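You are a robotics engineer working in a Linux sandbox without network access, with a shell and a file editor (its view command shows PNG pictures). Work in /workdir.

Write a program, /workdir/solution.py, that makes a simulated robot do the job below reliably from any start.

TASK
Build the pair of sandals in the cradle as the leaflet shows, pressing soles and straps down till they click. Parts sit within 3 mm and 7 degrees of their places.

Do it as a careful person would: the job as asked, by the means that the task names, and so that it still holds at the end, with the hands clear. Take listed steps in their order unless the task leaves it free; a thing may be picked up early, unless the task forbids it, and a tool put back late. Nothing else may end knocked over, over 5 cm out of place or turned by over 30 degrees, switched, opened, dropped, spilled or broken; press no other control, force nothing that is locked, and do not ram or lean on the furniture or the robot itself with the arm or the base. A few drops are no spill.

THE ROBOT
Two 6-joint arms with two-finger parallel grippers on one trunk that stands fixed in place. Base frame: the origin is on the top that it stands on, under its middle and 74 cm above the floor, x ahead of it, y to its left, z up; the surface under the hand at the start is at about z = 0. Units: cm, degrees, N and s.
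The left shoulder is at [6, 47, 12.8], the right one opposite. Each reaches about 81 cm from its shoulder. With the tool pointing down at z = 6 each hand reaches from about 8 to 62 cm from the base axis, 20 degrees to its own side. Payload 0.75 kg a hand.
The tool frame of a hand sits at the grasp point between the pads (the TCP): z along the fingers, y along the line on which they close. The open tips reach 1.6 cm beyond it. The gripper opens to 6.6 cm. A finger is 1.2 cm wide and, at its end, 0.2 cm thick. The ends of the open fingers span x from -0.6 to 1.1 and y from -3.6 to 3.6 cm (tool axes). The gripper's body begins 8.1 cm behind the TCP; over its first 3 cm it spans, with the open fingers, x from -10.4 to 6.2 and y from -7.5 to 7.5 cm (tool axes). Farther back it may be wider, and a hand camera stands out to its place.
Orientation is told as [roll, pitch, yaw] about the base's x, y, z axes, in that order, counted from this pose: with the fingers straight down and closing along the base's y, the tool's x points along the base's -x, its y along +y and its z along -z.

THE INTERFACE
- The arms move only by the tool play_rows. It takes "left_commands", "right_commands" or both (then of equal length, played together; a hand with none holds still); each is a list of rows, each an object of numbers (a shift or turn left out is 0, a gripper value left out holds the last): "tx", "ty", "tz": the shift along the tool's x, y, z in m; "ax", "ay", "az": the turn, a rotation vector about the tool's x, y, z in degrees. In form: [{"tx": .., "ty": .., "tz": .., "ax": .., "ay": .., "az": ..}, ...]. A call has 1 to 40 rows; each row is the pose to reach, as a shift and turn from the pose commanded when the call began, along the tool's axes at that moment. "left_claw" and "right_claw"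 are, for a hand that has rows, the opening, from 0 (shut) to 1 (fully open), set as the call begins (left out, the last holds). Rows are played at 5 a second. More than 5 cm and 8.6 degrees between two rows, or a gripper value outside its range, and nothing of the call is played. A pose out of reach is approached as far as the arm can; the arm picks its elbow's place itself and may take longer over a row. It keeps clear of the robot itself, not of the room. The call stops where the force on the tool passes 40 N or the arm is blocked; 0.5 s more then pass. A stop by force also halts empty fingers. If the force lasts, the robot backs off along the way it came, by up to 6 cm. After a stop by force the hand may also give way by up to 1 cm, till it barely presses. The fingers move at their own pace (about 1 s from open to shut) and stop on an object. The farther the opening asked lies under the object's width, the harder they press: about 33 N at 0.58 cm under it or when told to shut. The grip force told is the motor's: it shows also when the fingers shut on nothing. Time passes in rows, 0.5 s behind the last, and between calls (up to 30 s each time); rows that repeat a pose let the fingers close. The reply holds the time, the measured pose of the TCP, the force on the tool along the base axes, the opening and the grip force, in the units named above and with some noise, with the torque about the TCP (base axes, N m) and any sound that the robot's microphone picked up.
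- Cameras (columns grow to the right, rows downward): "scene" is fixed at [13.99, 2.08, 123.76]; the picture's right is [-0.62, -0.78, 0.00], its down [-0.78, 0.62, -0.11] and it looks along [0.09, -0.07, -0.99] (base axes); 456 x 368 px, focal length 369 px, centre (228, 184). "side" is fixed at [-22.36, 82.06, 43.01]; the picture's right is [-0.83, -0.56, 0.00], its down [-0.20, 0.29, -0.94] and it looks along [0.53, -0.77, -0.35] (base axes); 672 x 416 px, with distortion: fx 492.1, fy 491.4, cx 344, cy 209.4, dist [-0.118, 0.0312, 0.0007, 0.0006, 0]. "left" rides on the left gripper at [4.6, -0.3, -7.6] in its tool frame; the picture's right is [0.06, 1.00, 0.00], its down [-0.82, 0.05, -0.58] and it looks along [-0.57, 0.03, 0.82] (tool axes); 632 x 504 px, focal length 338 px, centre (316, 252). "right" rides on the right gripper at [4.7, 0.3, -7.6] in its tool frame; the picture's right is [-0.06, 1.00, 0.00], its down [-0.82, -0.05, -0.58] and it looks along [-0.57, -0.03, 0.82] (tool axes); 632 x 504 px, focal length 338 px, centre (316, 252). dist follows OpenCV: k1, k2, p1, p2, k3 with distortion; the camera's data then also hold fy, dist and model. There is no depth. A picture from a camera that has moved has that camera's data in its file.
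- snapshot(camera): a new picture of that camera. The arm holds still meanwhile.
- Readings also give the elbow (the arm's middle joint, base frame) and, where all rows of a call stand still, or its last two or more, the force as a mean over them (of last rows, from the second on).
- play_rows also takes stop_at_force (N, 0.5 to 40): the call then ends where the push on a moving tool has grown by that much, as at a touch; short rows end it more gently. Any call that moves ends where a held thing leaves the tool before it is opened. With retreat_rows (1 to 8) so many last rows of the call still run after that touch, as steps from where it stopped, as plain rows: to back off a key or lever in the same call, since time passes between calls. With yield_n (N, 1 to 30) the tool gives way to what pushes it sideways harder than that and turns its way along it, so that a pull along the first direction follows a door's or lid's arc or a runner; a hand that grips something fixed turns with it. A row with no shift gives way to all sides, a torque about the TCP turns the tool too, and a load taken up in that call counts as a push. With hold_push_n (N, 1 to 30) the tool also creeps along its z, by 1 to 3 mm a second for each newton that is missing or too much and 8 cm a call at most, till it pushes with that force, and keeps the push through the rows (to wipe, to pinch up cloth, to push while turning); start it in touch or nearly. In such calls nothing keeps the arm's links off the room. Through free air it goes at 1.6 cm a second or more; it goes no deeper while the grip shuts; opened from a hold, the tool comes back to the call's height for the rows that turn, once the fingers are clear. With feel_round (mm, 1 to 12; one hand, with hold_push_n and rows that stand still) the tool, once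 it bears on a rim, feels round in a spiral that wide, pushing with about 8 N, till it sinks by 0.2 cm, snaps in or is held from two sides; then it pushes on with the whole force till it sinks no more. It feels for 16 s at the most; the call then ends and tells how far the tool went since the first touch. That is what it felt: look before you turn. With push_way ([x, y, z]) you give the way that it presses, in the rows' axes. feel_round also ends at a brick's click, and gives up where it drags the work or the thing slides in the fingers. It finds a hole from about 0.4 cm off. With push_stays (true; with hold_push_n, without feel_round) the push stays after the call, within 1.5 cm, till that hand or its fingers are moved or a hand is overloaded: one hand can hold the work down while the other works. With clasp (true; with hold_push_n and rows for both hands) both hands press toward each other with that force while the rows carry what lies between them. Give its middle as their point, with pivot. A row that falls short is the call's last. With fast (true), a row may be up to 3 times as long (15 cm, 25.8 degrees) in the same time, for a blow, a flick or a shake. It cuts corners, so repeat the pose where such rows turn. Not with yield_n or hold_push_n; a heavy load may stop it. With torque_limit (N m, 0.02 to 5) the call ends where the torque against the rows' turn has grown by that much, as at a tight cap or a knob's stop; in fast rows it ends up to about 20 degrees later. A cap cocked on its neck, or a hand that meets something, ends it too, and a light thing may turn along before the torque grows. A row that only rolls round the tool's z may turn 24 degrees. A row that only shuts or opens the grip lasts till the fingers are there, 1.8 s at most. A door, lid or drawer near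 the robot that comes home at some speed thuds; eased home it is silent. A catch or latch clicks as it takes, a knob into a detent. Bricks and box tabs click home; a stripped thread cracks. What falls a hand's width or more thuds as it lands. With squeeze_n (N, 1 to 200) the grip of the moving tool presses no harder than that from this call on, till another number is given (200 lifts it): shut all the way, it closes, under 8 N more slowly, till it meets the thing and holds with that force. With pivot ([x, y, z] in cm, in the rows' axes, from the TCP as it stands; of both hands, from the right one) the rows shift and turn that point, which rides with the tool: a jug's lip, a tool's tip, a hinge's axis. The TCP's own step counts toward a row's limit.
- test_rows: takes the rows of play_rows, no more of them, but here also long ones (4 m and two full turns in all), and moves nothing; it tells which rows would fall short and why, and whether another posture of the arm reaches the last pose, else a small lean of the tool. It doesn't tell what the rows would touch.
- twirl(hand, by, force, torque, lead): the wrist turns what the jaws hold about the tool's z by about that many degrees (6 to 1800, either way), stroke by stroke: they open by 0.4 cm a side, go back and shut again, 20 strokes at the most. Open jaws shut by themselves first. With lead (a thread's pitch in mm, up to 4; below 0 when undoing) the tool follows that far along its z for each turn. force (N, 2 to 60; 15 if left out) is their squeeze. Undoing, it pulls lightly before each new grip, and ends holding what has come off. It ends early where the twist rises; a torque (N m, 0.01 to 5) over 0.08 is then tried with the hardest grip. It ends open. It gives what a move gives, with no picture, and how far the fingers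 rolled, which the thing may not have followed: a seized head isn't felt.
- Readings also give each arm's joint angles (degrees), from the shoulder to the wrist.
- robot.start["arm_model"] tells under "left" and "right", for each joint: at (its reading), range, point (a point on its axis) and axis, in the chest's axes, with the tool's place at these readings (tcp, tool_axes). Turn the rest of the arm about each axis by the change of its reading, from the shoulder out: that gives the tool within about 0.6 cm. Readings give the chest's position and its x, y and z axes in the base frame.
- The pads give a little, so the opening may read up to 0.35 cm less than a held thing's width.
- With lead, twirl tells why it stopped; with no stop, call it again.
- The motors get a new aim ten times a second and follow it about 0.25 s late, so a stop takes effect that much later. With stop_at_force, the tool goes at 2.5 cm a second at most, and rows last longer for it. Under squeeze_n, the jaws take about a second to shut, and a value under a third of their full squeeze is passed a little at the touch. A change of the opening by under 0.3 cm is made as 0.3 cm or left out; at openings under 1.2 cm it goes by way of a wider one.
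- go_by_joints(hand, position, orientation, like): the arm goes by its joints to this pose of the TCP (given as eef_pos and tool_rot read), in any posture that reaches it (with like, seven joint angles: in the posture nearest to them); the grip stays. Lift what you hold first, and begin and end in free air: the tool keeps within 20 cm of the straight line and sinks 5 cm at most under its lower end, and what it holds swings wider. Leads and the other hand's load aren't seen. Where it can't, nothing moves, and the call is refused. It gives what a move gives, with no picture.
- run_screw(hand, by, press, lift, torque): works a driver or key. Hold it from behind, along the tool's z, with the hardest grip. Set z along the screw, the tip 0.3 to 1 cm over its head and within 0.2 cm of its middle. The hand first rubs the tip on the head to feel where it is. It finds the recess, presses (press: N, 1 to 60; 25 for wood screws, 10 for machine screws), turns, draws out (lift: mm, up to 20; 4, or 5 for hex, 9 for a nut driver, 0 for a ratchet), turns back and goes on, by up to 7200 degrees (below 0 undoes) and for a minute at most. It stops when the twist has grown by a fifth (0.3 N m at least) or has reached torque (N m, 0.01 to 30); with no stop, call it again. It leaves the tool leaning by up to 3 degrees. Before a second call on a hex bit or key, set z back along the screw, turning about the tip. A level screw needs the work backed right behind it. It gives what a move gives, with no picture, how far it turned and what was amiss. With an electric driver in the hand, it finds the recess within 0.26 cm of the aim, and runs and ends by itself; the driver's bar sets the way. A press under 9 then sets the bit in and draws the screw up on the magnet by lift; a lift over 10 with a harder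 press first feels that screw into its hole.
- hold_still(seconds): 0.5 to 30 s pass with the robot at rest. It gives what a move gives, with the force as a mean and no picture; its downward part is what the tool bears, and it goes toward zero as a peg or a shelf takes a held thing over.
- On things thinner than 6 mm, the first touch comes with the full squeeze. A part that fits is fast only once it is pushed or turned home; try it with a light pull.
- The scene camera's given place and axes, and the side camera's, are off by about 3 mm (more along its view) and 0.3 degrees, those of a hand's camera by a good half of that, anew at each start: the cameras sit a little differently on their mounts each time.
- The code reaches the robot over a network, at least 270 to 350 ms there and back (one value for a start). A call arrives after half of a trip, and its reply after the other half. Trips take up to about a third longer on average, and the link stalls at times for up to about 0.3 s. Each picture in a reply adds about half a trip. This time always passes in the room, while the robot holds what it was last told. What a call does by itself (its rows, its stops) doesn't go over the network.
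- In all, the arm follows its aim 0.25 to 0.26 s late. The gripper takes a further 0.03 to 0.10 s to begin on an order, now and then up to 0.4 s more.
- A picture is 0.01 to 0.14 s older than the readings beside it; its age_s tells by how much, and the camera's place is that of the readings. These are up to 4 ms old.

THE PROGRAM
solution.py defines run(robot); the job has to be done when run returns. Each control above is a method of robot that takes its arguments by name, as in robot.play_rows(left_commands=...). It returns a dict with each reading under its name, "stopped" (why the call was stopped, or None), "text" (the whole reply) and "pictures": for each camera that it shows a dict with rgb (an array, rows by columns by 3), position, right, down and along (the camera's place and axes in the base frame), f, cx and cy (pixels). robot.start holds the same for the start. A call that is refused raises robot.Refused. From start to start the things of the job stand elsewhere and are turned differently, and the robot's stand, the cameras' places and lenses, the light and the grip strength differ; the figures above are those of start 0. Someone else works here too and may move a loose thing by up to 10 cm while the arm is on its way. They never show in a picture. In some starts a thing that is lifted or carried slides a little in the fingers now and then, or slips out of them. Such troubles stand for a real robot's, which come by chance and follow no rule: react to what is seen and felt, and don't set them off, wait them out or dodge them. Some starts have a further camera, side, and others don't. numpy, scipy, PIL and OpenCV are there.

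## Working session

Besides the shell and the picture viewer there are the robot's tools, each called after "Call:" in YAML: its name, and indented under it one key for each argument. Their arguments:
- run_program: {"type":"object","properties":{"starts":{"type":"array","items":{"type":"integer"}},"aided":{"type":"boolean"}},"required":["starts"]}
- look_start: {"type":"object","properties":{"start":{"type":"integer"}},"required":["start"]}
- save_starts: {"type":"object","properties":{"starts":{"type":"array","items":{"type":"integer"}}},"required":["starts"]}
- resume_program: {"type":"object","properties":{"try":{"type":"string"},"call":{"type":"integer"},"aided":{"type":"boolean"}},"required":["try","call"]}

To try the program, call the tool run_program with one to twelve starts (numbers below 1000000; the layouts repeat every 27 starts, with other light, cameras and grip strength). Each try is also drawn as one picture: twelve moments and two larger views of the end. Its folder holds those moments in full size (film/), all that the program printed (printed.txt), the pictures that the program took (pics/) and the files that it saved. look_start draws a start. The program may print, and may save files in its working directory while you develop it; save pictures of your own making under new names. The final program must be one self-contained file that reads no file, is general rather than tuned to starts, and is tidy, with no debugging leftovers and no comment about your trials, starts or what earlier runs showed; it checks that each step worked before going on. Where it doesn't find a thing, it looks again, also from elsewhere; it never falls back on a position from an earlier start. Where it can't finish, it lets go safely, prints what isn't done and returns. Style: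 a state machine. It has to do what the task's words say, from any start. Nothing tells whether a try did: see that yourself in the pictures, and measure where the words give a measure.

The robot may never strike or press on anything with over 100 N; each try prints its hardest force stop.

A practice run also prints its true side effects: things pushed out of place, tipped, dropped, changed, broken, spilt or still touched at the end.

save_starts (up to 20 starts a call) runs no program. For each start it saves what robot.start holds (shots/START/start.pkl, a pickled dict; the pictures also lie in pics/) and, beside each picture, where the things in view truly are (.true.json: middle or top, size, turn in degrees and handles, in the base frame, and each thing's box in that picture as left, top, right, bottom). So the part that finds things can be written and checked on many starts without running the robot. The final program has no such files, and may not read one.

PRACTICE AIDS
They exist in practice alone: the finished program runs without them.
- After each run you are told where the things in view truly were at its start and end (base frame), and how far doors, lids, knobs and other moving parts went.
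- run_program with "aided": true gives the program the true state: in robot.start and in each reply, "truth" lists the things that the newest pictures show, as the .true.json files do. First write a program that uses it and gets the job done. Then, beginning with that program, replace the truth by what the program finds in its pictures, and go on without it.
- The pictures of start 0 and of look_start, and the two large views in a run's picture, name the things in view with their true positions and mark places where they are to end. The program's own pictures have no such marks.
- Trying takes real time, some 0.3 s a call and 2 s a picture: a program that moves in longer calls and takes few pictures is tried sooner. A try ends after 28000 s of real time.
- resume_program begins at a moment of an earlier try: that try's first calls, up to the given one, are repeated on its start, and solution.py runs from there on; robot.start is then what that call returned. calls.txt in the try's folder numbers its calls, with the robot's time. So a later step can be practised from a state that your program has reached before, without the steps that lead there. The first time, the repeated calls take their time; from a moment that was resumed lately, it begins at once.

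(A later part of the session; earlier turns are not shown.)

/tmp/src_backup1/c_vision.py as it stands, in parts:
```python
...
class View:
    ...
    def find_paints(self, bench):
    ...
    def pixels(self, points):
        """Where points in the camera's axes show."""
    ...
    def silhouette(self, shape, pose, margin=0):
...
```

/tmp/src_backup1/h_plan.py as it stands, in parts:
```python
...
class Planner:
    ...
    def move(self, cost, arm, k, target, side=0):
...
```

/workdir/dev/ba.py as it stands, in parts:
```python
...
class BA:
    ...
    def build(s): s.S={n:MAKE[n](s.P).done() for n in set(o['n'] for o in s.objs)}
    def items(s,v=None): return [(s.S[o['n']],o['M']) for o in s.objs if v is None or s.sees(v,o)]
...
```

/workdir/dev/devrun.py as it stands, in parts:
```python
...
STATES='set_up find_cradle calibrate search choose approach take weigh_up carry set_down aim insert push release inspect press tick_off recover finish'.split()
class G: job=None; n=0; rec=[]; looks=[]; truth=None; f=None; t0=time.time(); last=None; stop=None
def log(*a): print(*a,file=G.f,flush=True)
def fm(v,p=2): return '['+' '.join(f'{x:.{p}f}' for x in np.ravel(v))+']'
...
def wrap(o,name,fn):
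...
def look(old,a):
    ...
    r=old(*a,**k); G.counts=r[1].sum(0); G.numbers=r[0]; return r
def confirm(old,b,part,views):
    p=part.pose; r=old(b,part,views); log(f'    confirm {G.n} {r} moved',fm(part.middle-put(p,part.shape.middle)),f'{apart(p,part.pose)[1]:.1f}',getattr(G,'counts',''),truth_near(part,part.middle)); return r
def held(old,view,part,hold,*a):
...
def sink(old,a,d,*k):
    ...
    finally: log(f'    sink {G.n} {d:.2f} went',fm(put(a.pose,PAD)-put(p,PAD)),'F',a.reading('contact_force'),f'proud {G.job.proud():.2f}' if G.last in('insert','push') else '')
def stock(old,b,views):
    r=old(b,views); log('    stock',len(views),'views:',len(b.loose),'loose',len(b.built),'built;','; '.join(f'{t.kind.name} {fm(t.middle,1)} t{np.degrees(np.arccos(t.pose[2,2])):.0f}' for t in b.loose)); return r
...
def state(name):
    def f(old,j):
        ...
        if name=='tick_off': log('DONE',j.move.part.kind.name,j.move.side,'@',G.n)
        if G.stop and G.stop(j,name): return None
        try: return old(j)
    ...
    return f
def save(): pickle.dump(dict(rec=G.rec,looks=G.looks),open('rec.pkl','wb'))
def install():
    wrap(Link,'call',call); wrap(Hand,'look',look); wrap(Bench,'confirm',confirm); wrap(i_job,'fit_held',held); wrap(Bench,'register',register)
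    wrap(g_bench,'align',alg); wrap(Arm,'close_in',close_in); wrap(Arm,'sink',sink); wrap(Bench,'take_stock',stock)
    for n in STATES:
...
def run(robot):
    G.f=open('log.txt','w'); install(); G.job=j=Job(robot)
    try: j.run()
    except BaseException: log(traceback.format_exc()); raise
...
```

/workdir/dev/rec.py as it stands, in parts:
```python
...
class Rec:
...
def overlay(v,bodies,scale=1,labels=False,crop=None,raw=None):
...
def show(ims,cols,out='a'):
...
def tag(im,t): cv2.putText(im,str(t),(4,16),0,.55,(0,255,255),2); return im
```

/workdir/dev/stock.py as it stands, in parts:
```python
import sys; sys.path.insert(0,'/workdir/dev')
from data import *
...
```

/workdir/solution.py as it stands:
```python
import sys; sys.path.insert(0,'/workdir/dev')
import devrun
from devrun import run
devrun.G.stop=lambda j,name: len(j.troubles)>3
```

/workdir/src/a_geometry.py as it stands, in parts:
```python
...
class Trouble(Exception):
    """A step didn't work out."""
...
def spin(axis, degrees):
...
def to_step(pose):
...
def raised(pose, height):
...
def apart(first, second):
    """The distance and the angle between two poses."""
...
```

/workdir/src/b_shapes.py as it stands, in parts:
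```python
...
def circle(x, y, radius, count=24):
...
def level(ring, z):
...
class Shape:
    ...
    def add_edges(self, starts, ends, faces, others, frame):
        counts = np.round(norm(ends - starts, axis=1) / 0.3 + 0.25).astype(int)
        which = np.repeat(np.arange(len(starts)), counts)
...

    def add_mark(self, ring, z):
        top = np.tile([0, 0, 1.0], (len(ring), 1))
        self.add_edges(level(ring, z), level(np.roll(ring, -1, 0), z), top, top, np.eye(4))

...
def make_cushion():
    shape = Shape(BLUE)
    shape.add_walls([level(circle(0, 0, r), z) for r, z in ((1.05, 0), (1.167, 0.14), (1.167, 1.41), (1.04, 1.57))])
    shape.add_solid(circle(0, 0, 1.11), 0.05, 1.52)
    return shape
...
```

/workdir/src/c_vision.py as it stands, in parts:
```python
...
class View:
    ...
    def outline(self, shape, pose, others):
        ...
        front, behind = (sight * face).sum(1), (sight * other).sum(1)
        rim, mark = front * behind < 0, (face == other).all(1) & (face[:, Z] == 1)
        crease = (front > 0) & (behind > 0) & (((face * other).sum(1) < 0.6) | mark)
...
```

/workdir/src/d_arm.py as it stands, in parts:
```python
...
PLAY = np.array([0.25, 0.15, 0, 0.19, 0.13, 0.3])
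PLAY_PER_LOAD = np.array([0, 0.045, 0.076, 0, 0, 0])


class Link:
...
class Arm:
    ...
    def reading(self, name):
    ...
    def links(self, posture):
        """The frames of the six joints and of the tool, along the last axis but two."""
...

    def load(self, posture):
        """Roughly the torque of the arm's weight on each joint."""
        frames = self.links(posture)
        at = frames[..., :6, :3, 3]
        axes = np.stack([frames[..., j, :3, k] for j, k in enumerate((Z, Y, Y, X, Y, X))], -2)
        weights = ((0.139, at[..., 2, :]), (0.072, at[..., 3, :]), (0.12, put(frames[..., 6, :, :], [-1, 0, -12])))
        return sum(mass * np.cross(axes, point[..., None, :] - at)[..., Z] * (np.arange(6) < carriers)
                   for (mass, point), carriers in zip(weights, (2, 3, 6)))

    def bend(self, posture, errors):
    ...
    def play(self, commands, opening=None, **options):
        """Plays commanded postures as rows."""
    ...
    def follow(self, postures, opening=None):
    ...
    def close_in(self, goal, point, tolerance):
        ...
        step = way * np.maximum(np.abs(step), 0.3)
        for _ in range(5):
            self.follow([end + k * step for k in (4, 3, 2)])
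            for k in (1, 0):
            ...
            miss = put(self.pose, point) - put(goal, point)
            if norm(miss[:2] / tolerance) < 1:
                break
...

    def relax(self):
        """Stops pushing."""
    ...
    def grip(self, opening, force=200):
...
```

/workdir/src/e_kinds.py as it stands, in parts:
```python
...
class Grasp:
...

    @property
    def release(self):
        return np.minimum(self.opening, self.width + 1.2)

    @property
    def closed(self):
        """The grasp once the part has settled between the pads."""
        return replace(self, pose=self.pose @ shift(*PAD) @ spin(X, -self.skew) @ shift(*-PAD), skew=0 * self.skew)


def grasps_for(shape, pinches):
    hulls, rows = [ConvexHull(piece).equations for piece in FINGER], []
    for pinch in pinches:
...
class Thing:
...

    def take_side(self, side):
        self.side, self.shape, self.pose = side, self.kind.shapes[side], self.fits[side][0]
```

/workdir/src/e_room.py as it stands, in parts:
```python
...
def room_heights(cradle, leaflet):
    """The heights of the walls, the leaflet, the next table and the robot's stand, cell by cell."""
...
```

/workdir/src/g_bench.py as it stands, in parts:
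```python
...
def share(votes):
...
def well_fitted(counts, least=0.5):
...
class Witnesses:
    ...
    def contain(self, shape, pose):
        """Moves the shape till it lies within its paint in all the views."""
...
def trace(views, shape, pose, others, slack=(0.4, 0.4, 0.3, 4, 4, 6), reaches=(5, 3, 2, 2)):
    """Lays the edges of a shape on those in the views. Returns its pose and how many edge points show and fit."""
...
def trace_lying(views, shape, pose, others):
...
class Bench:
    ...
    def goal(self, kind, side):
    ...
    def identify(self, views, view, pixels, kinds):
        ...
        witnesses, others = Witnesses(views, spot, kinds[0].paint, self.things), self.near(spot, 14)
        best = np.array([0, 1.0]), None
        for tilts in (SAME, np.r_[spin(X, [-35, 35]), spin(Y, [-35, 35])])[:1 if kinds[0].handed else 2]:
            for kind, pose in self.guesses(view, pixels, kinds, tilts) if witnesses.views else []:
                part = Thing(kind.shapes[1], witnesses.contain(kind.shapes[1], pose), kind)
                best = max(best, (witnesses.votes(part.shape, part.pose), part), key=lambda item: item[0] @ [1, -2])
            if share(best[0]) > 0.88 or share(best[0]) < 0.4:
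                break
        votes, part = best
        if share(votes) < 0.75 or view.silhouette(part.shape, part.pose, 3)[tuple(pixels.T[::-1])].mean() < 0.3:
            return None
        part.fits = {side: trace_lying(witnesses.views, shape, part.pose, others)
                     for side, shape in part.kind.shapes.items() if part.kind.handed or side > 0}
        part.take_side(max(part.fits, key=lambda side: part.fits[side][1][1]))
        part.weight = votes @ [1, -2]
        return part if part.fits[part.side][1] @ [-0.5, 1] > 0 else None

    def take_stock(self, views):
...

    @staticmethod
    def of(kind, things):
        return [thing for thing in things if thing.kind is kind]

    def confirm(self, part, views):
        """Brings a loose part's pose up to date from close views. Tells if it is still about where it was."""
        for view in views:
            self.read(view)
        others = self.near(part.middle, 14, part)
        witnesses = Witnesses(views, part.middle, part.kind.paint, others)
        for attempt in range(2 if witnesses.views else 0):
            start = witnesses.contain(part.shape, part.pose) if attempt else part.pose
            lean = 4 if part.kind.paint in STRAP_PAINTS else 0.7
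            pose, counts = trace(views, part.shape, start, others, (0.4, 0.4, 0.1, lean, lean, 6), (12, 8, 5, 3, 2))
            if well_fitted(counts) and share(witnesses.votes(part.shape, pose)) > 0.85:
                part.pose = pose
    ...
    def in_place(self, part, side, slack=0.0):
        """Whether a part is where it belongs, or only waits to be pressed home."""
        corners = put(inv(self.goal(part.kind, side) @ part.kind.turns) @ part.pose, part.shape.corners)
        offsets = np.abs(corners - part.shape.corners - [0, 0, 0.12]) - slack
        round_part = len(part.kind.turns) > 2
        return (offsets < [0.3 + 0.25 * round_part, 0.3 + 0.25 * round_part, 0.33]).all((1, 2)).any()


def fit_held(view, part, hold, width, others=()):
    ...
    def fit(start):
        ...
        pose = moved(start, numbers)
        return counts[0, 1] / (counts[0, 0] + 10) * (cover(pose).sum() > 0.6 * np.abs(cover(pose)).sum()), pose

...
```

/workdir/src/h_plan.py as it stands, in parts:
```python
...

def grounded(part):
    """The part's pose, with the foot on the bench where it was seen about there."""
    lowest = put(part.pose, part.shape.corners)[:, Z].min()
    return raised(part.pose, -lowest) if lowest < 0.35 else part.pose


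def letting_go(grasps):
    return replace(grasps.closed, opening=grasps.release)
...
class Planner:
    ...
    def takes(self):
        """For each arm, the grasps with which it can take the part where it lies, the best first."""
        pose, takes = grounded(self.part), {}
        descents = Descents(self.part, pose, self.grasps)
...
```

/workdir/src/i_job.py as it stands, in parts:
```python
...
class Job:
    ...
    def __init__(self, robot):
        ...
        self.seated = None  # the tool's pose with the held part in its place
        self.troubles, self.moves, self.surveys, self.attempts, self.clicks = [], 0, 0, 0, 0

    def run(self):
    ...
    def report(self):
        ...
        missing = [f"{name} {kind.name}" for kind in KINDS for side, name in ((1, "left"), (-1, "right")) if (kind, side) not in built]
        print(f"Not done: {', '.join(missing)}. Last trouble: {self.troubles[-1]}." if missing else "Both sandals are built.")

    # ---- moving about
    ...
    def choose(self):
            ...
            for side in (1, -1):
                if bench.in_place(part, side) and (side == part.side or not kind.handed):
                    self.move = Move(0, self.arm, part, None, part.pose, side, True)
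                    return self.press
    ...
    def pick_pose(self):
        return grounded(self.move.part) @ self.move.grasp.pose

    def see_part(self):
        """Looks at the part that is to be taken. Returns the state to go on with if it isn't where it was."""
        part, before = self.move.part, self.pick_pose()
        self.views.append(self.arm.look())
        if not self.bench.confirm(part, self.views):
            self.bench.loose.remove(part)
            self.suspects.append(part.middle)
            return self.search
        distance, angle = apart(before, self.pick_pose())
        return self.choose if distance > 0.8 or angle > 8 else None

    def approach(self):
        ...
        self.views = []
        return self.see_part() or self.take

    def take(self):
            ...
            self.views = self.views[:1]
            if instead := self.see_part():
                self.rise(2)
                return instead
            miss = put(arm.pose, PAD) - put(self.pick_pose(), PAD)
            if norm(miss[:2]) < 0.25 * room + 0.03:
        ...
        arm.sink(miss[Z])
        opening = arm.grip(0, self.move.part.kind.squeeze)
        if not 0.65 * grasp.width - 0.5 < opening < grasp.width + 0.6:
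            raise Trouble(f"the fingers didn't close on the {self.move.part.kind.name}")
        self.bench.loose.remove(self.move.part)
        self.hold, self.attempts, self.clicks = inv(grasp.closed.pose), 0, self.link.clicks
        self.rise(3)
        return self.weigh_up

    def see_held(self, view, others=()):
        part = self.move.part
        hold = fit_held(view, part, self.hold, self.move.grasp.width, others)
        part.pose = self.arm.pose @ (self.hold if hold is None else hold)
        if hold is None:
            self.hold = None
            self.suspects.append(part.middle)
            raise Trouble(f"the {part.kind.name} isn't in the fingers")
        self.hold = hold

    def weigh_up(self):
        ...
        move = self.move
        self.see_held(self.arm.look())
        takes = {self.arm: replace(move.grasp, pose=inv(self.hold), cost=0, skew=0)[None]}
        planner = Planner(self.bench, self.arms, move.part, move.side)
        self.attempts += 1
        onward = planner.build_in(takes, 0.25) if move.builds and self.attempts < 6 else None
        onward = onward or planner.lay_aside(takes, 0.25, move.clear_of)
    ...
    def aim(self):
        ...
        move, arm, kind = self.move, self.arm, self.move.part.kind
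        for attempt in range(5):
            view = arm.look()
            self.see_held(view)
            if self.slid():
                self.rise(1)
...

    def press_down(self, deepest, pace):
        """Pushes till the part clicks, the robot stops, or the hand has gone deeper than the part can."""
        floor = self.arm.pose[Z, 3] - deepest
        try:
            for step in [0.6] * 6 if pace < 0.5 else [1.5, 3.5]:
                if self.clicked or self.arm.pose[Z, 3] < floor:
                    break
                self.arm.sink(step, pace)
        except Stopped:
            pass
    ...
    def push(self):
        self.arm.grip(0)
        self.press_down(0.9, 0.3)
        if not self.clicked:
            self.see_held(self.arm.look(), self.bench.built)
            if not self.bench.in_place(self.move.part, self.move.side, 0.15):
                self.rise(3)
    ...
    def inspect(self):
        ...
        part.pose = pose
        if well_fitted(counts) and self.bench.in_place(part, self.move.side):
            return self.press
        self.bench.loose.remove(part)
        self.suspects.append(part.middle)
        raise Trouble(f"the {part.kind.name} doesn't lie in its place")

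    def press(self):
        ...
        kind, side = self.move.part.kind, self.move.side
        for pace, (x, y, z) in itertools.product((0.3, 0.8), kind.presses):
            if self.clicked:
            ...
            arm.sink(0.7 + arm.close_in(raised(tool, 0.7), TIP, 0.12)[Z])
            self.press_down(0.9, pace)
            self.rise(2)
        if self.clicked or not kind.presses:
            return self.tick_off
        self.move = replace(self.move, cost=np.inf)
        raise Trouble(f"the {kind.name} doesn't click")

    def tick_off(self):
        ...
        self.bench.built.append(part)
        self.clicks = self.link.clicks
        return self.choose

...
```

```bash
cd /workdir; cat > dev/ed.py <<'E'
"""sub(file, old, new): exact, unique replacement in src/."""
def sub(f,old,new):
    import glob; p=glob.glob(f'/workdir/src/{f}*.py')[0]; s=open(p).read()
    assert s.count(old)==1,(f,s.count(old),old[:60]); open(p,'w').write(s.replace(old,new))
E
cat > dev/build.py <<'E'
"""python3 dev/build.py [out]: concatenates src/ into one file."""
import glob,re,sys
parts=[re.sub(r'^from [a-i]_\w+ import \*\n','',open(f).read(),flags=re.M).strip('\n') for f in sorted(glob.glob('/workdir/src/[a-i]_*.py'))]
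out=sys.argv[1] if len(sys.argv)>1 else '/workdir/solution.py'
open(out,'w').write('\n\n\n'.join(parts)+'\n'); compile(open(out).read(),out,'exec'); print(out,sum(1 for _ in open(out)),'lines')
E
cat > /tmp/e.py <<'E'
import sys; sys.path.insert(0,'/workdir/dev')
from ed import sub
# cushion rims
sub('b_','''    def add_mark(self, ring, z):
        top = np.tile([0, 0, 1.0], (len(ring), 1))
        self.add_edges(level(ring, z), level(np.roll(ring, -1, 0), z), top, top, np.eye(4))''','''    def add_mark(self, ring, z, facing=1.0):
        face = np.tile([0, 0, facing], (len(ring), 1))
        self.add_edges(level(ring, z), level(np.roll(ring, -1, 0), z), face, face, np.eye(4))''')
sub('b_','''((1.05, 0), (1.167, 0.14), (1.167, 1.41), (1.04, 1.57))])
''','''((1.05, 0), (1.167, 0.15), (1.167, 1.42), (1.05, 1.57))])
    shape.add_mark(circle(0, 0, 1.05, 56), 1.57)
    shape.add_mark(circle(0, 0, 1.05, 56), 0, -1.0)
''')
sub('b_','''counts = np.round(norm(ends - starts, axis=1) / 0.3 + 0.25).astype(int)''','''counts = np.round(norm(ends - starts, axis=1) / 0.3 + 0.25).astype(int)''')
sub('c_','''(face == other).all(1) & (face[:, Z] == 1)''','''(face == other).all(1) & (np.abs(face[:, Z]) == 1)''')
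# identify
sub('g_','''        best = np.array([0, 1.0]), None
        for tilts in (SAME, np.r_[spin(X, [-35, 35]), spin(Y, [-35, 35])])[:1 if kinds[0].handed else 2]:
            for kind, pose in self.guesses(view, pixels, kinds, tilts) if witnesses.views else []:
                part = Thing(kind.shapes[1], witnesses.contain(kind.shapes[1], pose), kind)
                best = max(best, (witnesses.votes(part.shape, part.pose), part), key=lambda item: item[0] @ [1, -2])
            if share(best[0]) > 0.88 or share(best[0]) < 0.4:
                break
        votes, part = best
        if share(votes) < 0.75 or view.silhouette(part.shape, part.pose, 3)[tuple(pixels.T[::-1])].mean() < 0.3:
            return None
        part.fits = {side: trace_lying(witnesses.views, shape, part.pose, others)
                     for side, shape in part.kind.shapes.items() if part.kind.handed or side > 0}
        part.take_side(max(part.fits, key=lambda side: part.fits[side][1][1]))
        part.weight = votes @ [1, -2]
        return part if part.fits[part.side][1] @ [-0.5, 1] > 0 else None
''','''        found, rivals = [], []
        for tilts in (SAME, np.r_[spin(X, [-35, 35]), spin(Y, [-35, 35])])[:1 if kinds[0].handed else 2]:
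            for kind, pose in self.guesses(view, pixels, kinds, tilts) if witnesses.views else []:
                pose = witnesses.contain(kind.shapes[1], pose)
                votes = witnesses.votes(kind.shapes[1], pose)
                found.append((share(votes), Thing(kind.shapes[1], pose, kind, weight=votes @ [1, -2])))
            found.sort(key=lambda item: -item[1].weight)
            if not found or not 0.4 < found[0][0] < 0.88:
                break
        for agreement, part in found:
            new = not any(rival.kind is part.kind and rival.offset_from(part.pose).max() < 0.6 for rival in rivals)
            if (new and agreement > 0.75 and part.weight > 0.7 * found[0][1].weight and len(rivals) < 3
                    and view.silhouette(part.shape, part.pose, 3)[tuple(pixels.T[::-1])].mean() > 0.3):
                part.fits = {side: trace_lying(witnesses.views, shape, part.pose, others)
                             for side, shape in part.kind.shapes.items() if part.kind.handed or side > 0}
                part.take_side(max(part.fits, key=lambda side: part.fits[side][1][1]))
                rivals.append(part)
        return max((part for part in rivals if part.fit > 0.5), key=lambda part: part.fit * part.weight ** 0.5, default=None)
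''')
sub('e_k','''    def take_side(self, side):''','''    @property
    def fit(self):
        shown, fitting = self.fits[self.side][1]
        return fitting / (shown + 1)

    def offset_from(self, pose):
        """How far it is at most from lying in a pose, along each of that pose's axes."""
        corners = put(inv(pose @ self.kind.turns) @ self.pose, self.shape.corners)
        offsets = np.abs(corners - self.shape.corners).max(1)
        return offsets[norm(offsets, axis=1).argmin()]

    def take_side(self, side):''')
sub('g_','''        corners = put(inv(self.goal(part.kind, side) @ part.kind.turns) @ part.pose, part.shape.corners)
        offsets = np.abs(corners - part.shape.corners - [0, 0, 0.12]) - slack
        round_part = len(part.kind.turns) > 2
        return (offsets < [0.3 + 0.25 * round_part, 0.3 + 0.25 * round_part, 0.33]).all((1, 2)).any()
''','''        sideways = 0.55 if len(part.kind.turns) > 2 else 0.3
        return (part.offset_from(raised(self.goal(part.kind, side), 0.12)) - slack < [sideways, sideways, 0.33]).all()
''')
# confirm
sub('g_','''    def confirm(self, part, views):''','''    def confirm(self, part, views, lenience):''')
sub('g_','''            if well_fitted(counts) and share(witnesses.votes(part.shape, pose)) > 0.85:''','''            painted = share(witnesses.votes(part.shape, pose)) + lenience
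            if well_fitted(counts, 0.5 - lenience) and painted > 0.8 or well_fitted(counts, 0.66 - lenience) and painted > 0.5:''')
# held
sub('g_','''(cover(pose).sum() > 0.6 * np.abs(cover(pose)).sum()), pose''','''((cover(pose) > 0).sum() > 0.25 * len(cover(pose))), pose''')
# arm
sub('d_','''PLAY_PER_LOAD = np.array([0, 0.045, 0.076, 0, 0, 0])
''','''PLAY_PER_LOAD = np.array([0, 0.045, 0.076, 0, 0, 0])
GIVE = np.array([0.25, 0.21, 0.24, 0.7, 0.7, 3]) / 100  # degrees per N cm
''')
sub('d_','''    def load(self, posture):
        """Roughly the torque of the arm's weight on each joint."""
        frames = self.links(posture)
        at = frames[..., :6, :3, 3]
        axes = np.stack([frames[..., j, :3, k] for j, k in enumerate((Z, Y, Y, X, Y, X))], -2)
        weights = ((0.139, at[..., 2, :]), (0.072, at[..., 3, :]), (0.12, put(frames[..., 6, :, :], [-1, 0, -12])))
        return sum(mass * np.cross(axes, point[..., None, :] - at)[..., Z] * (np.arange(6) < carriers)
                   for (mass, point), carriers in zip(weights, (2, 3, 6)))
''','''    @staticmethod
    def levers(frames, point):
        """The torque that each joint needs to push up at a point, per newton."""
        axes = np.stack([frames[..., j, :3, k] for j, k in enumerate((Z, Y, Y, X, Y, X))], -2)
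        return np.cross(axes, point[..., None, :] - frames[..., :6, :3, 3])[..., Z]

    def load(self, posture):
        """Roughly the torque of the arm's weight on each joint."""
        frames = self.links(posture)
        weights = ((0.139, frames[..., 2, :3, 3]), (0.072, frames[..., 3, :3, 3]), (0.12, put(frames[..., 6, :, :], [-1, 0, -12])))
        return sum(mass * self.levers(frames, point) * (np.arange(6) < carriers) for (mass, point), carriers in zip(weights, (2, 3, 6)))
''')
sub('d_','''        for _ in range(5):
            self.follow([end''','''        for attempt in range(5):
            self.follow([end''')
sub('d_','''            if norm(miss[:2] / tolerance) < 1:''','''            if norm(miss[:2]) < tolerance + 0.015 * attempt:''')
sub('d_','''    def relax(self):''','''    def bear_down(self, point, force, rows):
        """Pushes straight down at a point of the tool with about so many newtons more, as each joint gives."""
        frames = self.links(self.posture)
        change = -force * GIVE * self.levers(frames, put(frames[6], point))
        self.play(self.command + np.outer(np.arange(1, rows + 1) / rows, change))

    def relax(self):''')
# job
sub('i_','''        self.troubles, self.moves, self.surveys, self.attempts, self.clicks = [], 0, 0, 0, 0
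''','''        self.troubles, self.moves, self.surveys, self.clicks = [], 0, 0, 0
        self.attempts, self.doubts, self.presses = 0, 0, 0  # failures with the part at hand: to seat it, to see it, to make it click
        self.unheard = []  # the parts that lie in their places but were not heard to click
''')
sub('i_','''        print(f"Not done: {', '.join(missing)}. Last trouble: {self.troubles[-1]}." if missing else "Both sandals are built.")
''','''        missing += [f"the click of a {part.kind.name}" for part in self.unheard]
        print(f"Not done: {', '.join(missing)}. Last trouble: {self.troubles[-1]}." if missing else "Both sandals are built.")
''')
sub('i_','''                if bench.in_place(part, side) and (side == part.side or not kind.handed):
''','''                if bench.in_place(part, side) and (side == part.side or not kind.handed) and not self.presses:
''')
sub('i_','''        if not self.bench.confirm(part, self.views):
            self.bench.loose.remove(part)
            self.suspects.append(part.middle)
            return self.search
        distance, angle = apart(before, self.pick_pose())
        return self.choose if distance > 0.8 or angle > 8 else None
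''','''        if not self.bench.confirm(part, self.views, min(0.06 * self.doubts, 0.2)):
            self.doubts += 1
            self.lose_track(f"the {part.kind.name} isn't where it was")
        distance, angle = apart(before, self.pick_pose())
        return distance < 0.8 and angle < 8

    def lose_track(self, why):
        part, self.hold = self.move.part, None
        if part in self.bench.loose:
            self.bench.loose.remove(part)
        self.suspects.append(part.middle)
        raise Trouble(why)
''')
sub('i_','''Returns the state to go on with if it isn't where it was."""''','''Tells whether the planned move still suits it."""''')
sub('i_','''        return self.see_part() or self.take
''','''        return self.take if self.see_part() else self.choose
''')
sub('i_','''            if instead := self.see_part():
                self.rise(2)
                return instead
''','''            if not self.see_part():
                self.rise(2)
                return self.choose
''')
sub('i_','''        opening = arm.grip(0, self.move.part.kind.squeeze)
        if not 0.65 * grasp.width - 0.5 < opening < grasp.width + 0.6:
            raise Trouble(f"the fingers didn't close on the {self.move.part.kind.name}")
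        self.bench.loose.remove(self.move.part)
        self.hold, self.attempts, self.clicks = inv(grasp.closed.pose), 0, self.link.clicks
''','''        arm.grip(0, self.move.part.kind.squeeze)
        if not self.fingers_agree():
            self.lose_track(f"the fingers didn't close on the {self.move.part.kind.name}")
        self.bench.loose.remove(self.move.part)
        self.hold, self.attempts, self.doubts, self.clicks = inv(grasp.closed.pose), 0, 0, self.link.clicks
''')
sub('i_','''    def see_held(self, view, others=()):
        part = self.move.part
        hold = fit_held(view, part, self.hold, self.move.grasp.width, others)
        part.pose = self.arm.pose @ (self.hold if hold is None else hold)
        if hold is None:
            self.hold = None
            self.suspects.append(part.middle)
            raise Trouble(f"the {part.kind.name} isn't in the fingers")
        self.hold = hold
''','''    def fingers_agree(self):
        width = self.move.grasp.width
        return 0.6 * width - 0.5 < self.arm.reading("opening") < width + 0.6

    def see_held(self, view, others=()):
        """Brings the hold up to date. Tells whether the part shows clearly; if it doesn't, the fingers must feel it."""
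        part = self.move.part
        hold = fit_held(view, part, self.hold, self.move.grasp.width, others) if self.fingers_agree() else None
        if hold is not None:
            self.hold = hold
        part.pose = self.arm.pose @ self.hold
        if hold is None and self.arm.reading("opening") < 0.6:
            self.lose_track(f"the {part.kind.name} isn't in the fingers")
        return hold is not None
''')
sub('i_','''        self.see_held(self.arm.look())
        takes =''','''        seen = self.see_held(self.arm.look())
        takes =''')
sub('i_','''if move.builds and self.attempts < 6 else None''','''if move.builds and seen and self.attempts < 6 else None''')
sub('i_','''            self.see_held(view)
            if self.slid():''','''            if not self.see_held(view) or self.slid():''')
sub('i_','''    def press_down(self, deepest, pace):
        """Pushes till the part clicks, the robot stops, or the hand has gone deeper than the part can."""
        floor = self.arm.pose[Z, 3] - deepest
        try:
            for step in [0.6] * 6 if pace < 0.5 else [1.5, 3.5]:
                if self.clicked or self.arm.pose[Z, 3] < floor:
                    break
                self.arm.sink(step, pace)
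''','''    def press_down(self, point, firmly):
        """Pushes till the part clicks, the robot stops, or the hand has gone deeper than the part can."""
        floor = put(self.arm.pose, point)[Z] - 0.9
        try:
            for force, rows in [(8, 3), (8, 3), (12, 3), (26, 3)] if firmly else [(6, 3)] * 8:
                if self.clicked or put(self.arm.pose, point)[Z] < floor:
                    break
                self.arm.bear_down(point, force, rows)
''')
sub('i_','''        self.press_down(0.9, 0.3)
''','''        self.press_down(PAD, self.attempts > 2)
''')
sub('i_','''            self.see_held(self.arm.look(), self.bench.built)
            if not self.bench''','''            if not self.see_held(self.arm.look(), self.bench.built) or not self.bench''')
sub('i_','''        if well_fitted(counts) and self.bench.in_place(part, self.move.side):
            return self.press
        self.bench.loose.remove(part)
        self.suspects.append(part.middle)
        raise Trouble(f"the {part.kind.name} doesn't lie in its place")
''','''        if not well_fitted(counts) or not self.bench.in_place(part, self.move.side):
            self.lose_track(f"the {part.kind.name} doesn't lie in its place")
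        return self.press
''')
sub('i_','''        for pace, (x, y, z) in itertools.product((0.3, 0.8), kind.presses):''','''        for firmly, (x, y, z) in itertools.product((False, True), kind.presses):''')
sub('i_','''            self.press_down(0.9, pace)''','''            self.press_down(TIP, firmly)''')
sub('i_','''        if self.clicked or not kind.presses:
            return self.tick_off
        self.move = replace(self.move, cost=np.inf)
        raise Trouble(f"the {kind.name} doesn't click")
''','''        if kind.presses and not self.clicked:
            self.presses += 1
            if self.presses < 3:
                self.lose_track(f"the {kind.name} doesn't click")
            self.unheard.append(self.move.part)
        return self.tick_off
''')
sub('i_','''        self.clicks = self.link.clicks
        return self.choose''','''        self.clicks, self.presses = self.link.clicks, 0
        return self.choose''')
E
python3 /tmp/e.py
python3 - <<'E'
p='/workdir/dev/devrun.py'; s=open(p).read()
s=s.replace("def confirm(old,b,part,views):\n    p=part.pose; r=old(b,part,views);","def confirm(old,b,part,views,*k):\n    p=part.pose; r=old(b,part,views,*k);")
s=s.replace("def stock(old","""def bear(old,a,pt,f,*k):
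    p=a.pose
    try: return old(a,pt,f,*k)
    finally: log(f'    bear {G.n} {f} went',fm(put(a.pose,pt)-put(p,pt)),fm(to_step(a.pose@inv(p))[3:],1),'F',a.reading('contact_force'))
def stock(old""").replace("wrap(Arm,'sink',sink);","wrap(Arm,'sink',sink); wrap(Arm,'bear_down',bear);")
open(p,'w').write(s)
E
cat dev/stock.py | head -40; cat dev/data.py | head -30
```

```text
import sys; sys.path.insert(0,'/workdir/dev')
from data import *
from g_bench import *
def report(B,truth,verbose=False):
    D=[]
    for th in B.loose:
        nm=({1:'left ',-1:'right '}[th.side] if th.kind.handed else '')+th.kind.name
        t=min((t for t in truth if nm==t['name']),key=lambda t:norm(t['centre']-th.middle)); tilt=np.degrees(np.arccos(th.pose[2,2])); d=th.middle-t['centre']; D.append(d)
        if verbose or norm(d-np.median(D,0))>.4 or abs(tilt-t['tilt'])>4 or th.fits[th.side][1]@[-.65,1]<0: print(f"  {nm:18} {th.weight:.0f}",d,f"tilt {tilt:.0f}/{t['tilt']}",{k:f'{f[1][1]/f[1][0]:.2f}' for k,f in th.fits.items()})
    print('  found',len(B.loose),np.mean(D,0),np.std(D,0))
if __name__=='__main__':
  out={}
  for s in eval(sys.argv[1]):
    arms,views,T,truth=loadcal(s); paint_all(arms,views); t0=time.time(); B=Bench(T); B.take_stock(views); print('start',s,round(time.time()-t0,1)); report(B,truth,len(sys.argv)>2)
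    out[s]=[(KINDS.index(t.kind),t.side,t.pose) for t in B.loose]
  if len(out)>5: pickle.dump(out,open('/workdir/dev/stocks.pkl','wb'))
import sys,pickle,time,glob; sys.path[:0]=['/workdir/src','/workdir/dev']
from collect import *
np.set_printoptions(precision=2,suppress=True,linewidth=220)
RUNS={3:'017_start3',**{s:f'018_start{s}' for s in(1,5,8,12,14,15,16,23)}}
def load(s):
    L=pickle.load(open(f'/workdir/runs/{RUNS[s]}/log.pkl','rb')); arms={}; views=[]; truth={}
    for e in L:
        for t in e.get('truth') or []: truth[t['name'],tuple(t['centre'])]=t
        if e['tag']=='start': a=arms[e['cam']]=Arm(None,e['cam']); a.told,a.lens=e['told'],e['lens']
        elif e['tag']=='scene': scene=View(e['pic'])
        else:
            v=View(e['pic']); a=v.arm=arms[e['cam']]; v.posture=a.invert(v.camera@inv(a.told)); v.camera=a.tool(v.posture)@a.lens; v.tag=e['tag']; hand_mask(a,v,6.6); views.append(v)
    return arms,scene,views,list(truth.values())
def overlay(v,bodies,scale=1):
    im=np.ascontiguousarray(v.image[...,::-1].clip(0,255).astype('u1')); im=cv2.resize(im,None,fx=scale,fy=scale); sc=[(s,inv(v.camera)@p) for s,p in bodies]
    for s,p in sc:
        for q in v.outline(s,p,sc)[1]: cv2.circle(im,tuple(np.rint((q+.5)*scale-.5).astype(int).tolist()),1 if scale>=1 else 0,(0,255,0),-1)
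    return im[::-1,::-1]
def show(ims,cols,out='a'):
    ims=list(ims)
    while len(ims)%cols: ims.append(ims[0]*0)
    cv2.imwrite(f'/workdir/pics/{out}.png',np.vstack([np.hstack(ims[k:k+cols]) for k in range(0,len(ims),cols)]))
def loadcal(s):
    arms,scene,views,truth=load(s); E,P=pickle.load(open('/workdir/dev/cals.pkl','rb'))[s]
    for a,e in zip(arms.values(),E): a.errors=e
    for v in views: v.camera=v.arm.tool(v.posture)@v.arm.lens
    return arms,views,[Thing(sh,p) for n,sh,p in zip(('cradle','rack','rack','leaflet'),(CRADLE,RACKS[1],RACKS[-1],LEAFLET),P)],truth
PAL=np.array([(255,255,255),(100,180,230),(40,70,130),(255,160,0),(0,255,255),(0,110,255),(0,0,255),(90,50,20),(90,90,90),(0,0,0)],'u1')
def paint_all(arms,views):
    for a in arms.values():
```

```bash
cd /workdir; (python3 dev/stock.py [1,3,5,8] > /tmp/s1.txt 2>&1 &) ; python3 dev/stock.py [12,14,15,16,23] > /tmp/s2.txt 2>&1; sleep 3; cat /tmp/s1.txt /tmp/s2.txt; cat > /tmp/v.py <<'E'
import sys; sys.path.insert(0,'/workdir/dev')
from rec import *
import g_bench
R=Rec('019')
old=g_bench.align
def al(*a,**k):
    global C; r=old(*a,**k); C=r[1].sum(0); return r
g_bench.align=al
for n in (238,246,250,269,386):
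    v,a,B,part,L=R.at(n); p=part.middle; ok=B.confirm(part,[v],0); t=min(L['truth'],key=lambda t:norm(t['centre']-p)); print(n,ok,C,part.middle-t['centre'])
for n in (254,256,260,931,935,983):
    v,a,B,part,L=R.at(n); h=fit_held(v,part,L['hold'],2.33); p=put(v.camera@inv(a.lens)@h,part.shape.middle); t=min(L['truth'],key=lambda t:norm(t['centre']-p)); print(n,C,p-t['centre'],to_step(h))
E
python3 /tmp/v.py
```

```text
start 1 8.7
  found 16 [-0.35 -0.15  0.11] [0.1  0.07 0.16]
start 3 8.8
  found 16 [-0.14  0.11  0.01] [0.19 0.07 0.08]
start 5 10.5
  toe strap          47 [-0.2  -0.13  0.14] tilt 87/91 {1: '0.77'}
  found 16 [-0.19 -0.07 -0.12] [0.06 0.04 0.11]
start 8 7.4
  found 16 [-0.01  0.13 -0.06] [0.12 0.07 0.05]
start 12 9.1
  found 16 [-0.21  0.07  0.02] [0.12 0.05 0.05]
start 14 9.1
  found 16 [-0.38  0.13 -0.02] [0.04 0.05 0.07]
start 15 9.4
  toe strap          27 [-0.02  0.16  0.1 ] tilt 90/90 {1: '0.90'}
  heel strap         68 [-0.05  0.06  0.03] tilt 45/45 {1: '0.81'}
  ankle strap        31 [0.05 0.24 0.16] tilt 90/90 {1: '0.81'}
  found 16 [0.36 0.08 0.02] [0.29 0.12 0.09]
start 16 8.3
  heel cushion       30 [-0.73  0.07  0.08] tilt 0/0 {1: '0.86'}
  toe strap          42 [-0.71 -0.05  0.13] tilt 90/90 {1: '0.92'}
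  found 16 [-0.32 -0.05  0.01] [0.26 0.1  0.05]
start 23 6.5
  found 16 [ 0.07  0.09 -0.02] [0.11 0.08 0.12]
238 True [80 68] [-0.51 -0.17  0.3 ]
246 True [80 72] [-0.53 -0.12  0.02]
250 True [88 76] [-0.52 -0.11  0.06]
269 True [80 61] [-0.31 -0.22  0.22]
386 True [80 69] [-0.26 -0.21 -0.01]
254 [54 53] [-0.61 -0.08  0.25] [   0.32   -0.      2.48  145.1  -105.42   -1.52]
256 [57 55] [-0.37  0.03 -0.19] [   0.3    -0.01    2.66  144.52 -105.02   -3.87]
260 [57 55] [-0.45 -0.07 -0.11] [   0.32   -0.02    2.61  144.6  -105.09   -3.98]
931 [134 129] [-0.38 -0.02  0.03] [   2.21   -0.02    3.04   -0.35 -132.66   -0.42]
935 [134 126] [-0.35 -0.09  0.01] [   2.2    -0.02    3.04   -0.34 -133.02   -0.51]
983 [142 132] [-0.35 -0.26 -0.03] [   2.35    0.02    3.15    0.21 -131.9     0.78]
```

```bash
cd /workdir; sed -n '1,3p;93,96p' runs/019_start1/calls.txt | cut -c1-150; cat > /tmp/e.py <<'E'
import sys; sys.path.insert(0,'/workdir/dev')
from ed import sub
sub('h_','''def grounded(part):
    """The part's pose, with the foot on the bench where it was seen about there."""
    lowest = put(part.pose, part.shape.corners)[:, Z].min()
    return raised(part.pose, -lowest) if lowest < 0.35 else part.pose


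''','')
sub('h_','grounded(self.part)','self.part.grounded')
sub('i_','grounded(self.move.part)','self.move.part.grounded')
sub('e_k','''    @property
    def fit(self):''','''    @property
    def grounded(self):
        """Its pose with the foot on the bench, where it was seen about there."""
        lowest = put(self.pose, self.shape.corners)[:, Z].min()
        return raised(self.pose, -lowest) if lowest < 0.4 else self.pose

    @property
    def fit(self):''')
sub('g_','''witnesses.contain(part.shape, part.pose) if attempt else part.pose''','''witnesses.contain(part.shape, part.pose) if attempt else part.grounded''')
p='/workdir/dev/devrun.py'; s=open(p).read()
s=s.replace("        if G.stop and G.stop(j,name)","        if name in('choose','weigh_up','aim'): keep(j,name)\n        if G.stop and G.stop(j,name)")
s=s.replace("def save(): pickle.dump(dict(rec=G.rec,looks=G.looks),open('rec.pkl','wb'))","""def shared():
    d={f'k{i}':k for i,k in enumerate(KINDS)}; d.update({f's{i}_{s}':k.shapes[s] for i,k in enumerate(KINDS) for s in(1,-1)}); d.update(c=CRADLE,l=LEAFLET,r1=RACKS[1],r2=RACKS[-1],link=G.job.link,a0=G.job.arms[0],a1=G.job.arms[1]); return d
def keep(j,name):
    import io; ids={id(v):k for k,v in shared().items()}
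    class P(pickle.Pickler):
        def persistent_id(s,o): return ids.get(id(o)) if not isinstance(o,np.ndarray) or o is not j.bench.room else 'room'
    b=io.BytesIO(); P(b).dump((name,{k:v for k,v in vars(j).items() if k!='views'},[{k:v for k,v in vars(a).items() if k!='sample'} for a in j.arms],j.link.clicks)); G.states[G.n]=b.getvalue()
    if 'samples' not in G.states: G.states['samples']=[a.sample for a in j.arms]
def restore(j,run,n):
    import io,glob; st=pickle.load(open(glob.glob(f'/workdir/runs/{run}*')[0]+'/rec.pkl','rb'))['states']; sh=shared()
    class U(pickle.Unpickler):
        def persistent_load(s,k): return sh.get(k)
    name,d,arms,j.link.clicks=U(io.BytesIO(st[n])).load(); vars(j).update(d); j.troubles=[]; G.n=n
    for a,d,sm in zip(j.arms,arms,st['samples']): vars(a).update(d); a.sample=sm
    j.bench.room=room_heights(j.bench.cradle,j.bench.leaflet); j.set_up=getattr(j,name)
def save(): pickle.dump(dict(rec=G.rec,looks=G.looks,states=G.states),open('rec.pkl','wb'))""")
s=s.replace("class G: job=None;","class G: states={}; resume=None; job=None;")
s=s.replace("    try: j.run()","    if G.resume: restore(j,*G.resume)\n    try: j.run()")
open(p,'w').write(s)
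E
python3 /tmp/e.py; cat > solution.py <<'E'
import sys; sys.path.insert(0,'/workdir/dev')
import devrun
from devrun import run
devrun.G.stop=lambda j,name: len(j.troubles)>7
E
python3 -c "
import sys; sys.path.insert(0,'/workdir/dev'); import devrun"
```

```text
1 1.0 s go_by_joints
2 5.2 s play_rows
3 6.5 s go_by_joints
93 184.1 s snapshot
94 207.4 s play_rows
95 207.7 s snapshot
96 209.4 s play_rows
```

Call:
run_program:
  starts: [1,4]
  aided: true

```text
start 1: the program ran to its end; ended at 635 s after 345 calls; force stops 0; side effects: none; picture: runs/020_start1/film.png
truly, at the start (base frame, cm): left outsole middle [28.9, 14.8, 0.8], turned -5.0 degrees; heel cushion middle [50.4, 35.3, 0.8], turned -11.0 degrees; right outsole middle [29.1, -20.4, 0.8], turned -2.0 degrees; left cork midsole middle [25.6, 24.6, 0.9], turned 3.0 degrees; left footbed middle [26.3, 36.8, 0.4], turned -4.0 degrees; heel strap middle [53.5, 27.5, 0.9], turned -123.0 degrees; ankle strap middle [60.2, 34.9, 0.8], turned 133.0 degrees; middle strap middle [45.5, 5.0, 0.8], turned 48.0 degrees; toe strap middle [29.5, 50.6, 0.8], turned 64.0 degrees; right cork midsole middle [30.7, -30.7, 0.9], turned 0.0 degrees; right footbed middle [24.6, -41.3, 0.4], turned -12.0 degrees; heel strap middle [45.0, -59.2, 0.9], turned 161.0 degrees; ankle strap middle [25.7, -39.5, 1.6], turned 77.0 degrees; middle strap middle [59.3, -37.7, 0.8], turned -137.0 degrees; toe strap middle [23.9, -52.4, 0.8], turned 8.0 degrees; sandal leaflet middle [62.4, -0.2, 13.3], turned -90.0 degrees
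truly, at the end (base frame, cm): left outsole middle [32.3, 2.5, 2.2], turned 0.0 degrees; heel cushion middle [50.4, 35.3, 0.8], turned -11.0 degrees; right outsole middle [32.2, -8.5, 2.0], turned 0.0 degrees; heel cushion middle [46.7, -52.1, 0.8], turned -86.0 degrees; left cork midsole middle [25.6, 24.6, 0.9], turned 3.0 degrees; left footbed middle [26.3, 36.8, 0.4], turned -4.0 degrees; heel strap middle [53.5, 27.5, 0.9], turned -123.0 degrees; ankle strap middle [60.2, 34.9, 0.8], turned 133.0 degrees; middle strap middle [45.5, 5.0, 0.8], turned 48.0 degrees; toe strap middle [29.5, 50.6, 0.8], turned 64.0 degrees; right cork midsole middle [30.7, -30.7, 0.9], turned 0.0 degrees; right footbed middle [24.6, -41.3, 0.4], turned -12.0 degrees; heel strap middle [45.0, -59.2, 0.9], turned 161.0 degrees; ankle strap middle [25.7, -39.5, 1.6], turned 77.0 degrees; middle strap middle [59.3, -37.7, 0.8], turned -137.0 degrees; toe strap middle [23.9, -52.4, 0.8], turned 8.0 degrees
Not done: left outsole, left cork midsole, right cork midsole, left heel cushion, right heel cushion, left footbed, right footbed, left toe strap, right toe strap, left middle strap, right middle strap, left ankle strap, right ankle strap, left heel strap, right heel strap. Last trouble: a outsole isn't to be found.
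calls 345 moves 7 troubles 6 375s

start 4: the program ran to its end; ended at 748 s after 398 calls; force stops 0; side effects: none; picture: runs/020_start4/film.png
truly, at the start (base frame, cm): left outsole middle [16.1, 13.2, 0.8], turned 12.0 degrees; heel cushion middle [42.2, 27.0, 0.8], turned -40.0 degrees; right outsole middle [26.7, -25.9, 0.8], turned -85.0 degrees; heel cushion middle [52.3, -40.8, 0.8], turned 145.0 degrees; left cork midsole middle [29.3, 23.7, 0.9], turned -1.0 degrees; left footbed middle [21.7, 36.3, 0.4], turned -4.0 degrees; heel strap middle [9.6, 21.6, 0.9], turned 112.0 degrees; ankle strap middle [41.1, -22.1, 0.8], turned -21.0 degrees; middle strap middle [56.9, 23.6, 0.8], turned -119.0 degrees; toe strap middle [63.7, 39.8, 0.8], turned -67.0 degrees; right cork midsole middle [27.3, -53.9, 0.9], turned 28.0 degrees; right footbed middle [30.7, -40.6, 0.4], turned 0.0 degrees; heel strap middle [66.6, -38.7, 0.9], turned -132.0 degrees; ankle strap middle [15.0, -5.9, 0.8], turned 159.0 degrees; middle strap middle [36.7, 14.6, 0.8], turned 17.0 degrees; toe strap middle [44.9, -52.4, 0.8], turned -48.0 degrees
truly, at the end (base frame, cm): left outsole middle [32.3, 2.5, 2.2], turned 0.0 degrees; heel cushion middle [42.2, 27.0, 0.8], turned -40.0 degrees; right outsole middle [32.5, -8.5, 2.3], turned 0.0 degrees; heel cushion middle [52.3, -40.8, 0.8], turned 145.0 degrees; left cork midsole middle [29.3, 23.7, 0.9], turned -1.0 degrees; left footbed middle [21.7, 36.3, 0.4], turned -4.0 degrees; heel strap middle [9.6, 21.6, 0.9], turned 112.0 degrees; ankle strap middle [41.1, -22.1, 0.8], turned -21.0 degrees; middle strap middle [56.9, 23.6, 0.8], turned -119.0 degrees; toe strap middle [63.7, 39.8,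 0.8], turned -67.0 degrees; right cork midsole middle [27.3, -53.9, 0.9], turned 28.0 degrees; right footbed middle [30.7, -40.6, 0.4], turned 0.0 degrees; heel strap middle [66.6, -38.7, 0.9], turned -132.0 degrees; ankle strap middle [15.0, -5.9, 0.8], turned 159.0 degrees; middle strap middle [36.7, 14.6, 0.8], turned 17.0 degrees; toe strap middle [44.9, -52.4, 0.8], turned -48.0 degrees
Not done: left outsole, right outsole, left cork midsole, right cork midsole, left heel cushion, right heel cushion, left footbed, right footbed, left toe strap, right toe strap, left middle strap, right middle strap, left ankle strap, right ankle strap, left heel strap, right heel strap. Last trouble: a outsole isn't to be found.
calls 398 moves 8 troubles 7 437s
```

```bash
cd /workdir; cat > dev/lg.sh <<'E'
#!/bin/bash
# lg.sh RUN FROM TO : log lines between two call numbers
awk -v a=$2 -v b=$3 'match($0,/@ ?[0-9]+/){n=substr($0,RSTART+1,RLENGTH-1)+0} n>=a&&n<=b' /workdir/runs/$1*/log.txt | sed 's/\(stock.\{38\}\).*/\1/; s/ 0.00 0.00 0.00 0.00 0.00 0.00\]/]/' | cut -c1-150
E
chmod +x dev/lg.sh; dev/lg.sh 020_start1 135 175; echo; dev/lg.sh 020_start4 100 150 | tail -22; grep TROUBLE runs/020_start4/log.txt
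```

```text
  insert @146 183s
    sink 147 0.89 went [0.03 0.00 -0.64] F [1.1, -3.1, 9.2] proud 0.19
  inspect @150 188s
    register 151 [-0.03 -0.05 -0.03 0.30 -0.40 0.06 0.00 0.00 0.00 -0.00 0.00 0.08] [305 219]
TROUBLE 151 inspect the outsole doesn't lie in its place
  recover @151 188s
  search @155 191s
    stock 5 views: 14 loose 1 built; cork midso
  search @167 204s
    stock 20 views: 14 loose 1 built; cork mids

  insert @113 149s
    sink 114 0.92 went [0.09 0.01 -0.65] F [0.8, 1.3, 8.7] proud 0.22
  inspect @117 153s
    register 118 [-0.14 0.09 -0.08 -0.31 -0.35 0.02] [262 185]
TROUBLE 118 inspect the outsole doesn't lie in its place
  recover @118 154s
  search @122 157s
    stock 4 views: 15 loose 0 built; outsole [1
  approach @132 170s
MOVE outsole 1 at [16 13 1] c2.1 left w5.0+1.6 b-14 q [-70 12 118 -18 53 110] > [-57 40 67 -12 80 126] 
    confirm 135 True moved [-0.04 -0.03 0.01] 0.1 [92 92] truth d=[0.20 0.19 0.05] yaw 12.0 tilt 0
  take @135 174s
    close_in 3 [-0.02 0.06 0.06] rot [-0.1 0.0 0.1]
    confirm 139 True moved [0.02 -0.01 0.02] 0.1 [184 183] truth d=[0.21 0.19 0.07] yaw 12.0 tilt 0
    sink 140 1.75 went [0.05 0.06 -1.69] F [-0.7, -1.1, 3.3] 
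  weigh_up @142 182s
    held 143 NONE [82 82] 3.95
    to outsole 1 at [16 14 3] c2.0 left w5.0+1.6 b-14 q [-70 9 116 -17 58 107] > [-83 15 113 15 42 -52] ASIDE [13 9 1]
  set_down @145 189s
    held 146 [0.03 -0.05 0.03 0.69 -0.31 1.32] [82 78] sq -0.028 op 3.95 truth d=[0.49 0.15 -0.08] yaw 138.0 tilt 0
    close_in 3 [-0.05 -0.07 0.28] rot [-0.4 0.1 -0.2]
    sink 150 1.28 went [-0.00 0.03 -1.26] F [0.6, -0.7, 2.6] 
TROUBLE 118 inspect the outsole doesn't lie in its place
TROUBLE 198 inspect the outsole doesn't lie in its place
```

```bash
cd /workdir; cat > /tmp/v.py <<'E'
import sys; sys.path.insert(0,'/workdir/dev')
from rec import *
ims=[];lab=[]
for run,n in (('020_start1',151),('020_start4',118),('020_start4',198)):
    R=Rec(run); v,a,B,part,L=R.at(n); v.find_paints(a.tint)
    v.camera=inv(B.register(v,B.loose_near(part.pose)))@v.camera
    pose,c=trace([v],part.shape,part.pose,B.near(part.middle,14,part),(0.2,0.2,0.3,3,3,2),(12,8,5,3,2))
    print(n,c,to_step(inv(part.pose)@pose),[(t['centre'],t['tilt'],t['yaw']) for t in L['truth'] if 'outsole' in t['name']])
    ims+=[tag(overlay(v,[(part.shape,pose)],.8),n)]; lab+=[overlay(v,[],.8,True)]
show(ims+lab,3)
E
python3 /tmp/v.py
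```

```text
151 [133 131] [ 0.   -0.07  0.28 -1.19 -1.27 -0.  ] [([32.3, 2.5, 2.2], 2, 0.0), ([32.2, -8.5, 2.0], 0, 0.0)]
118 [132 131] [ 0.25  0.01  0.35 -0.01 -1.95 -0.15] [([16.1, 13.2, 0.8], 0, 12.0), ([32.5, -8.5, 2.3], 2, 0.0)]
198 [145 144] [ 0.06 -0.11  0.33 -1.79 -1.04 -0.25] [([32.3, 2.5, 2.2], 2, 0.0), ([32.5, -8.5, 2.3], 2, 0.0)]
```

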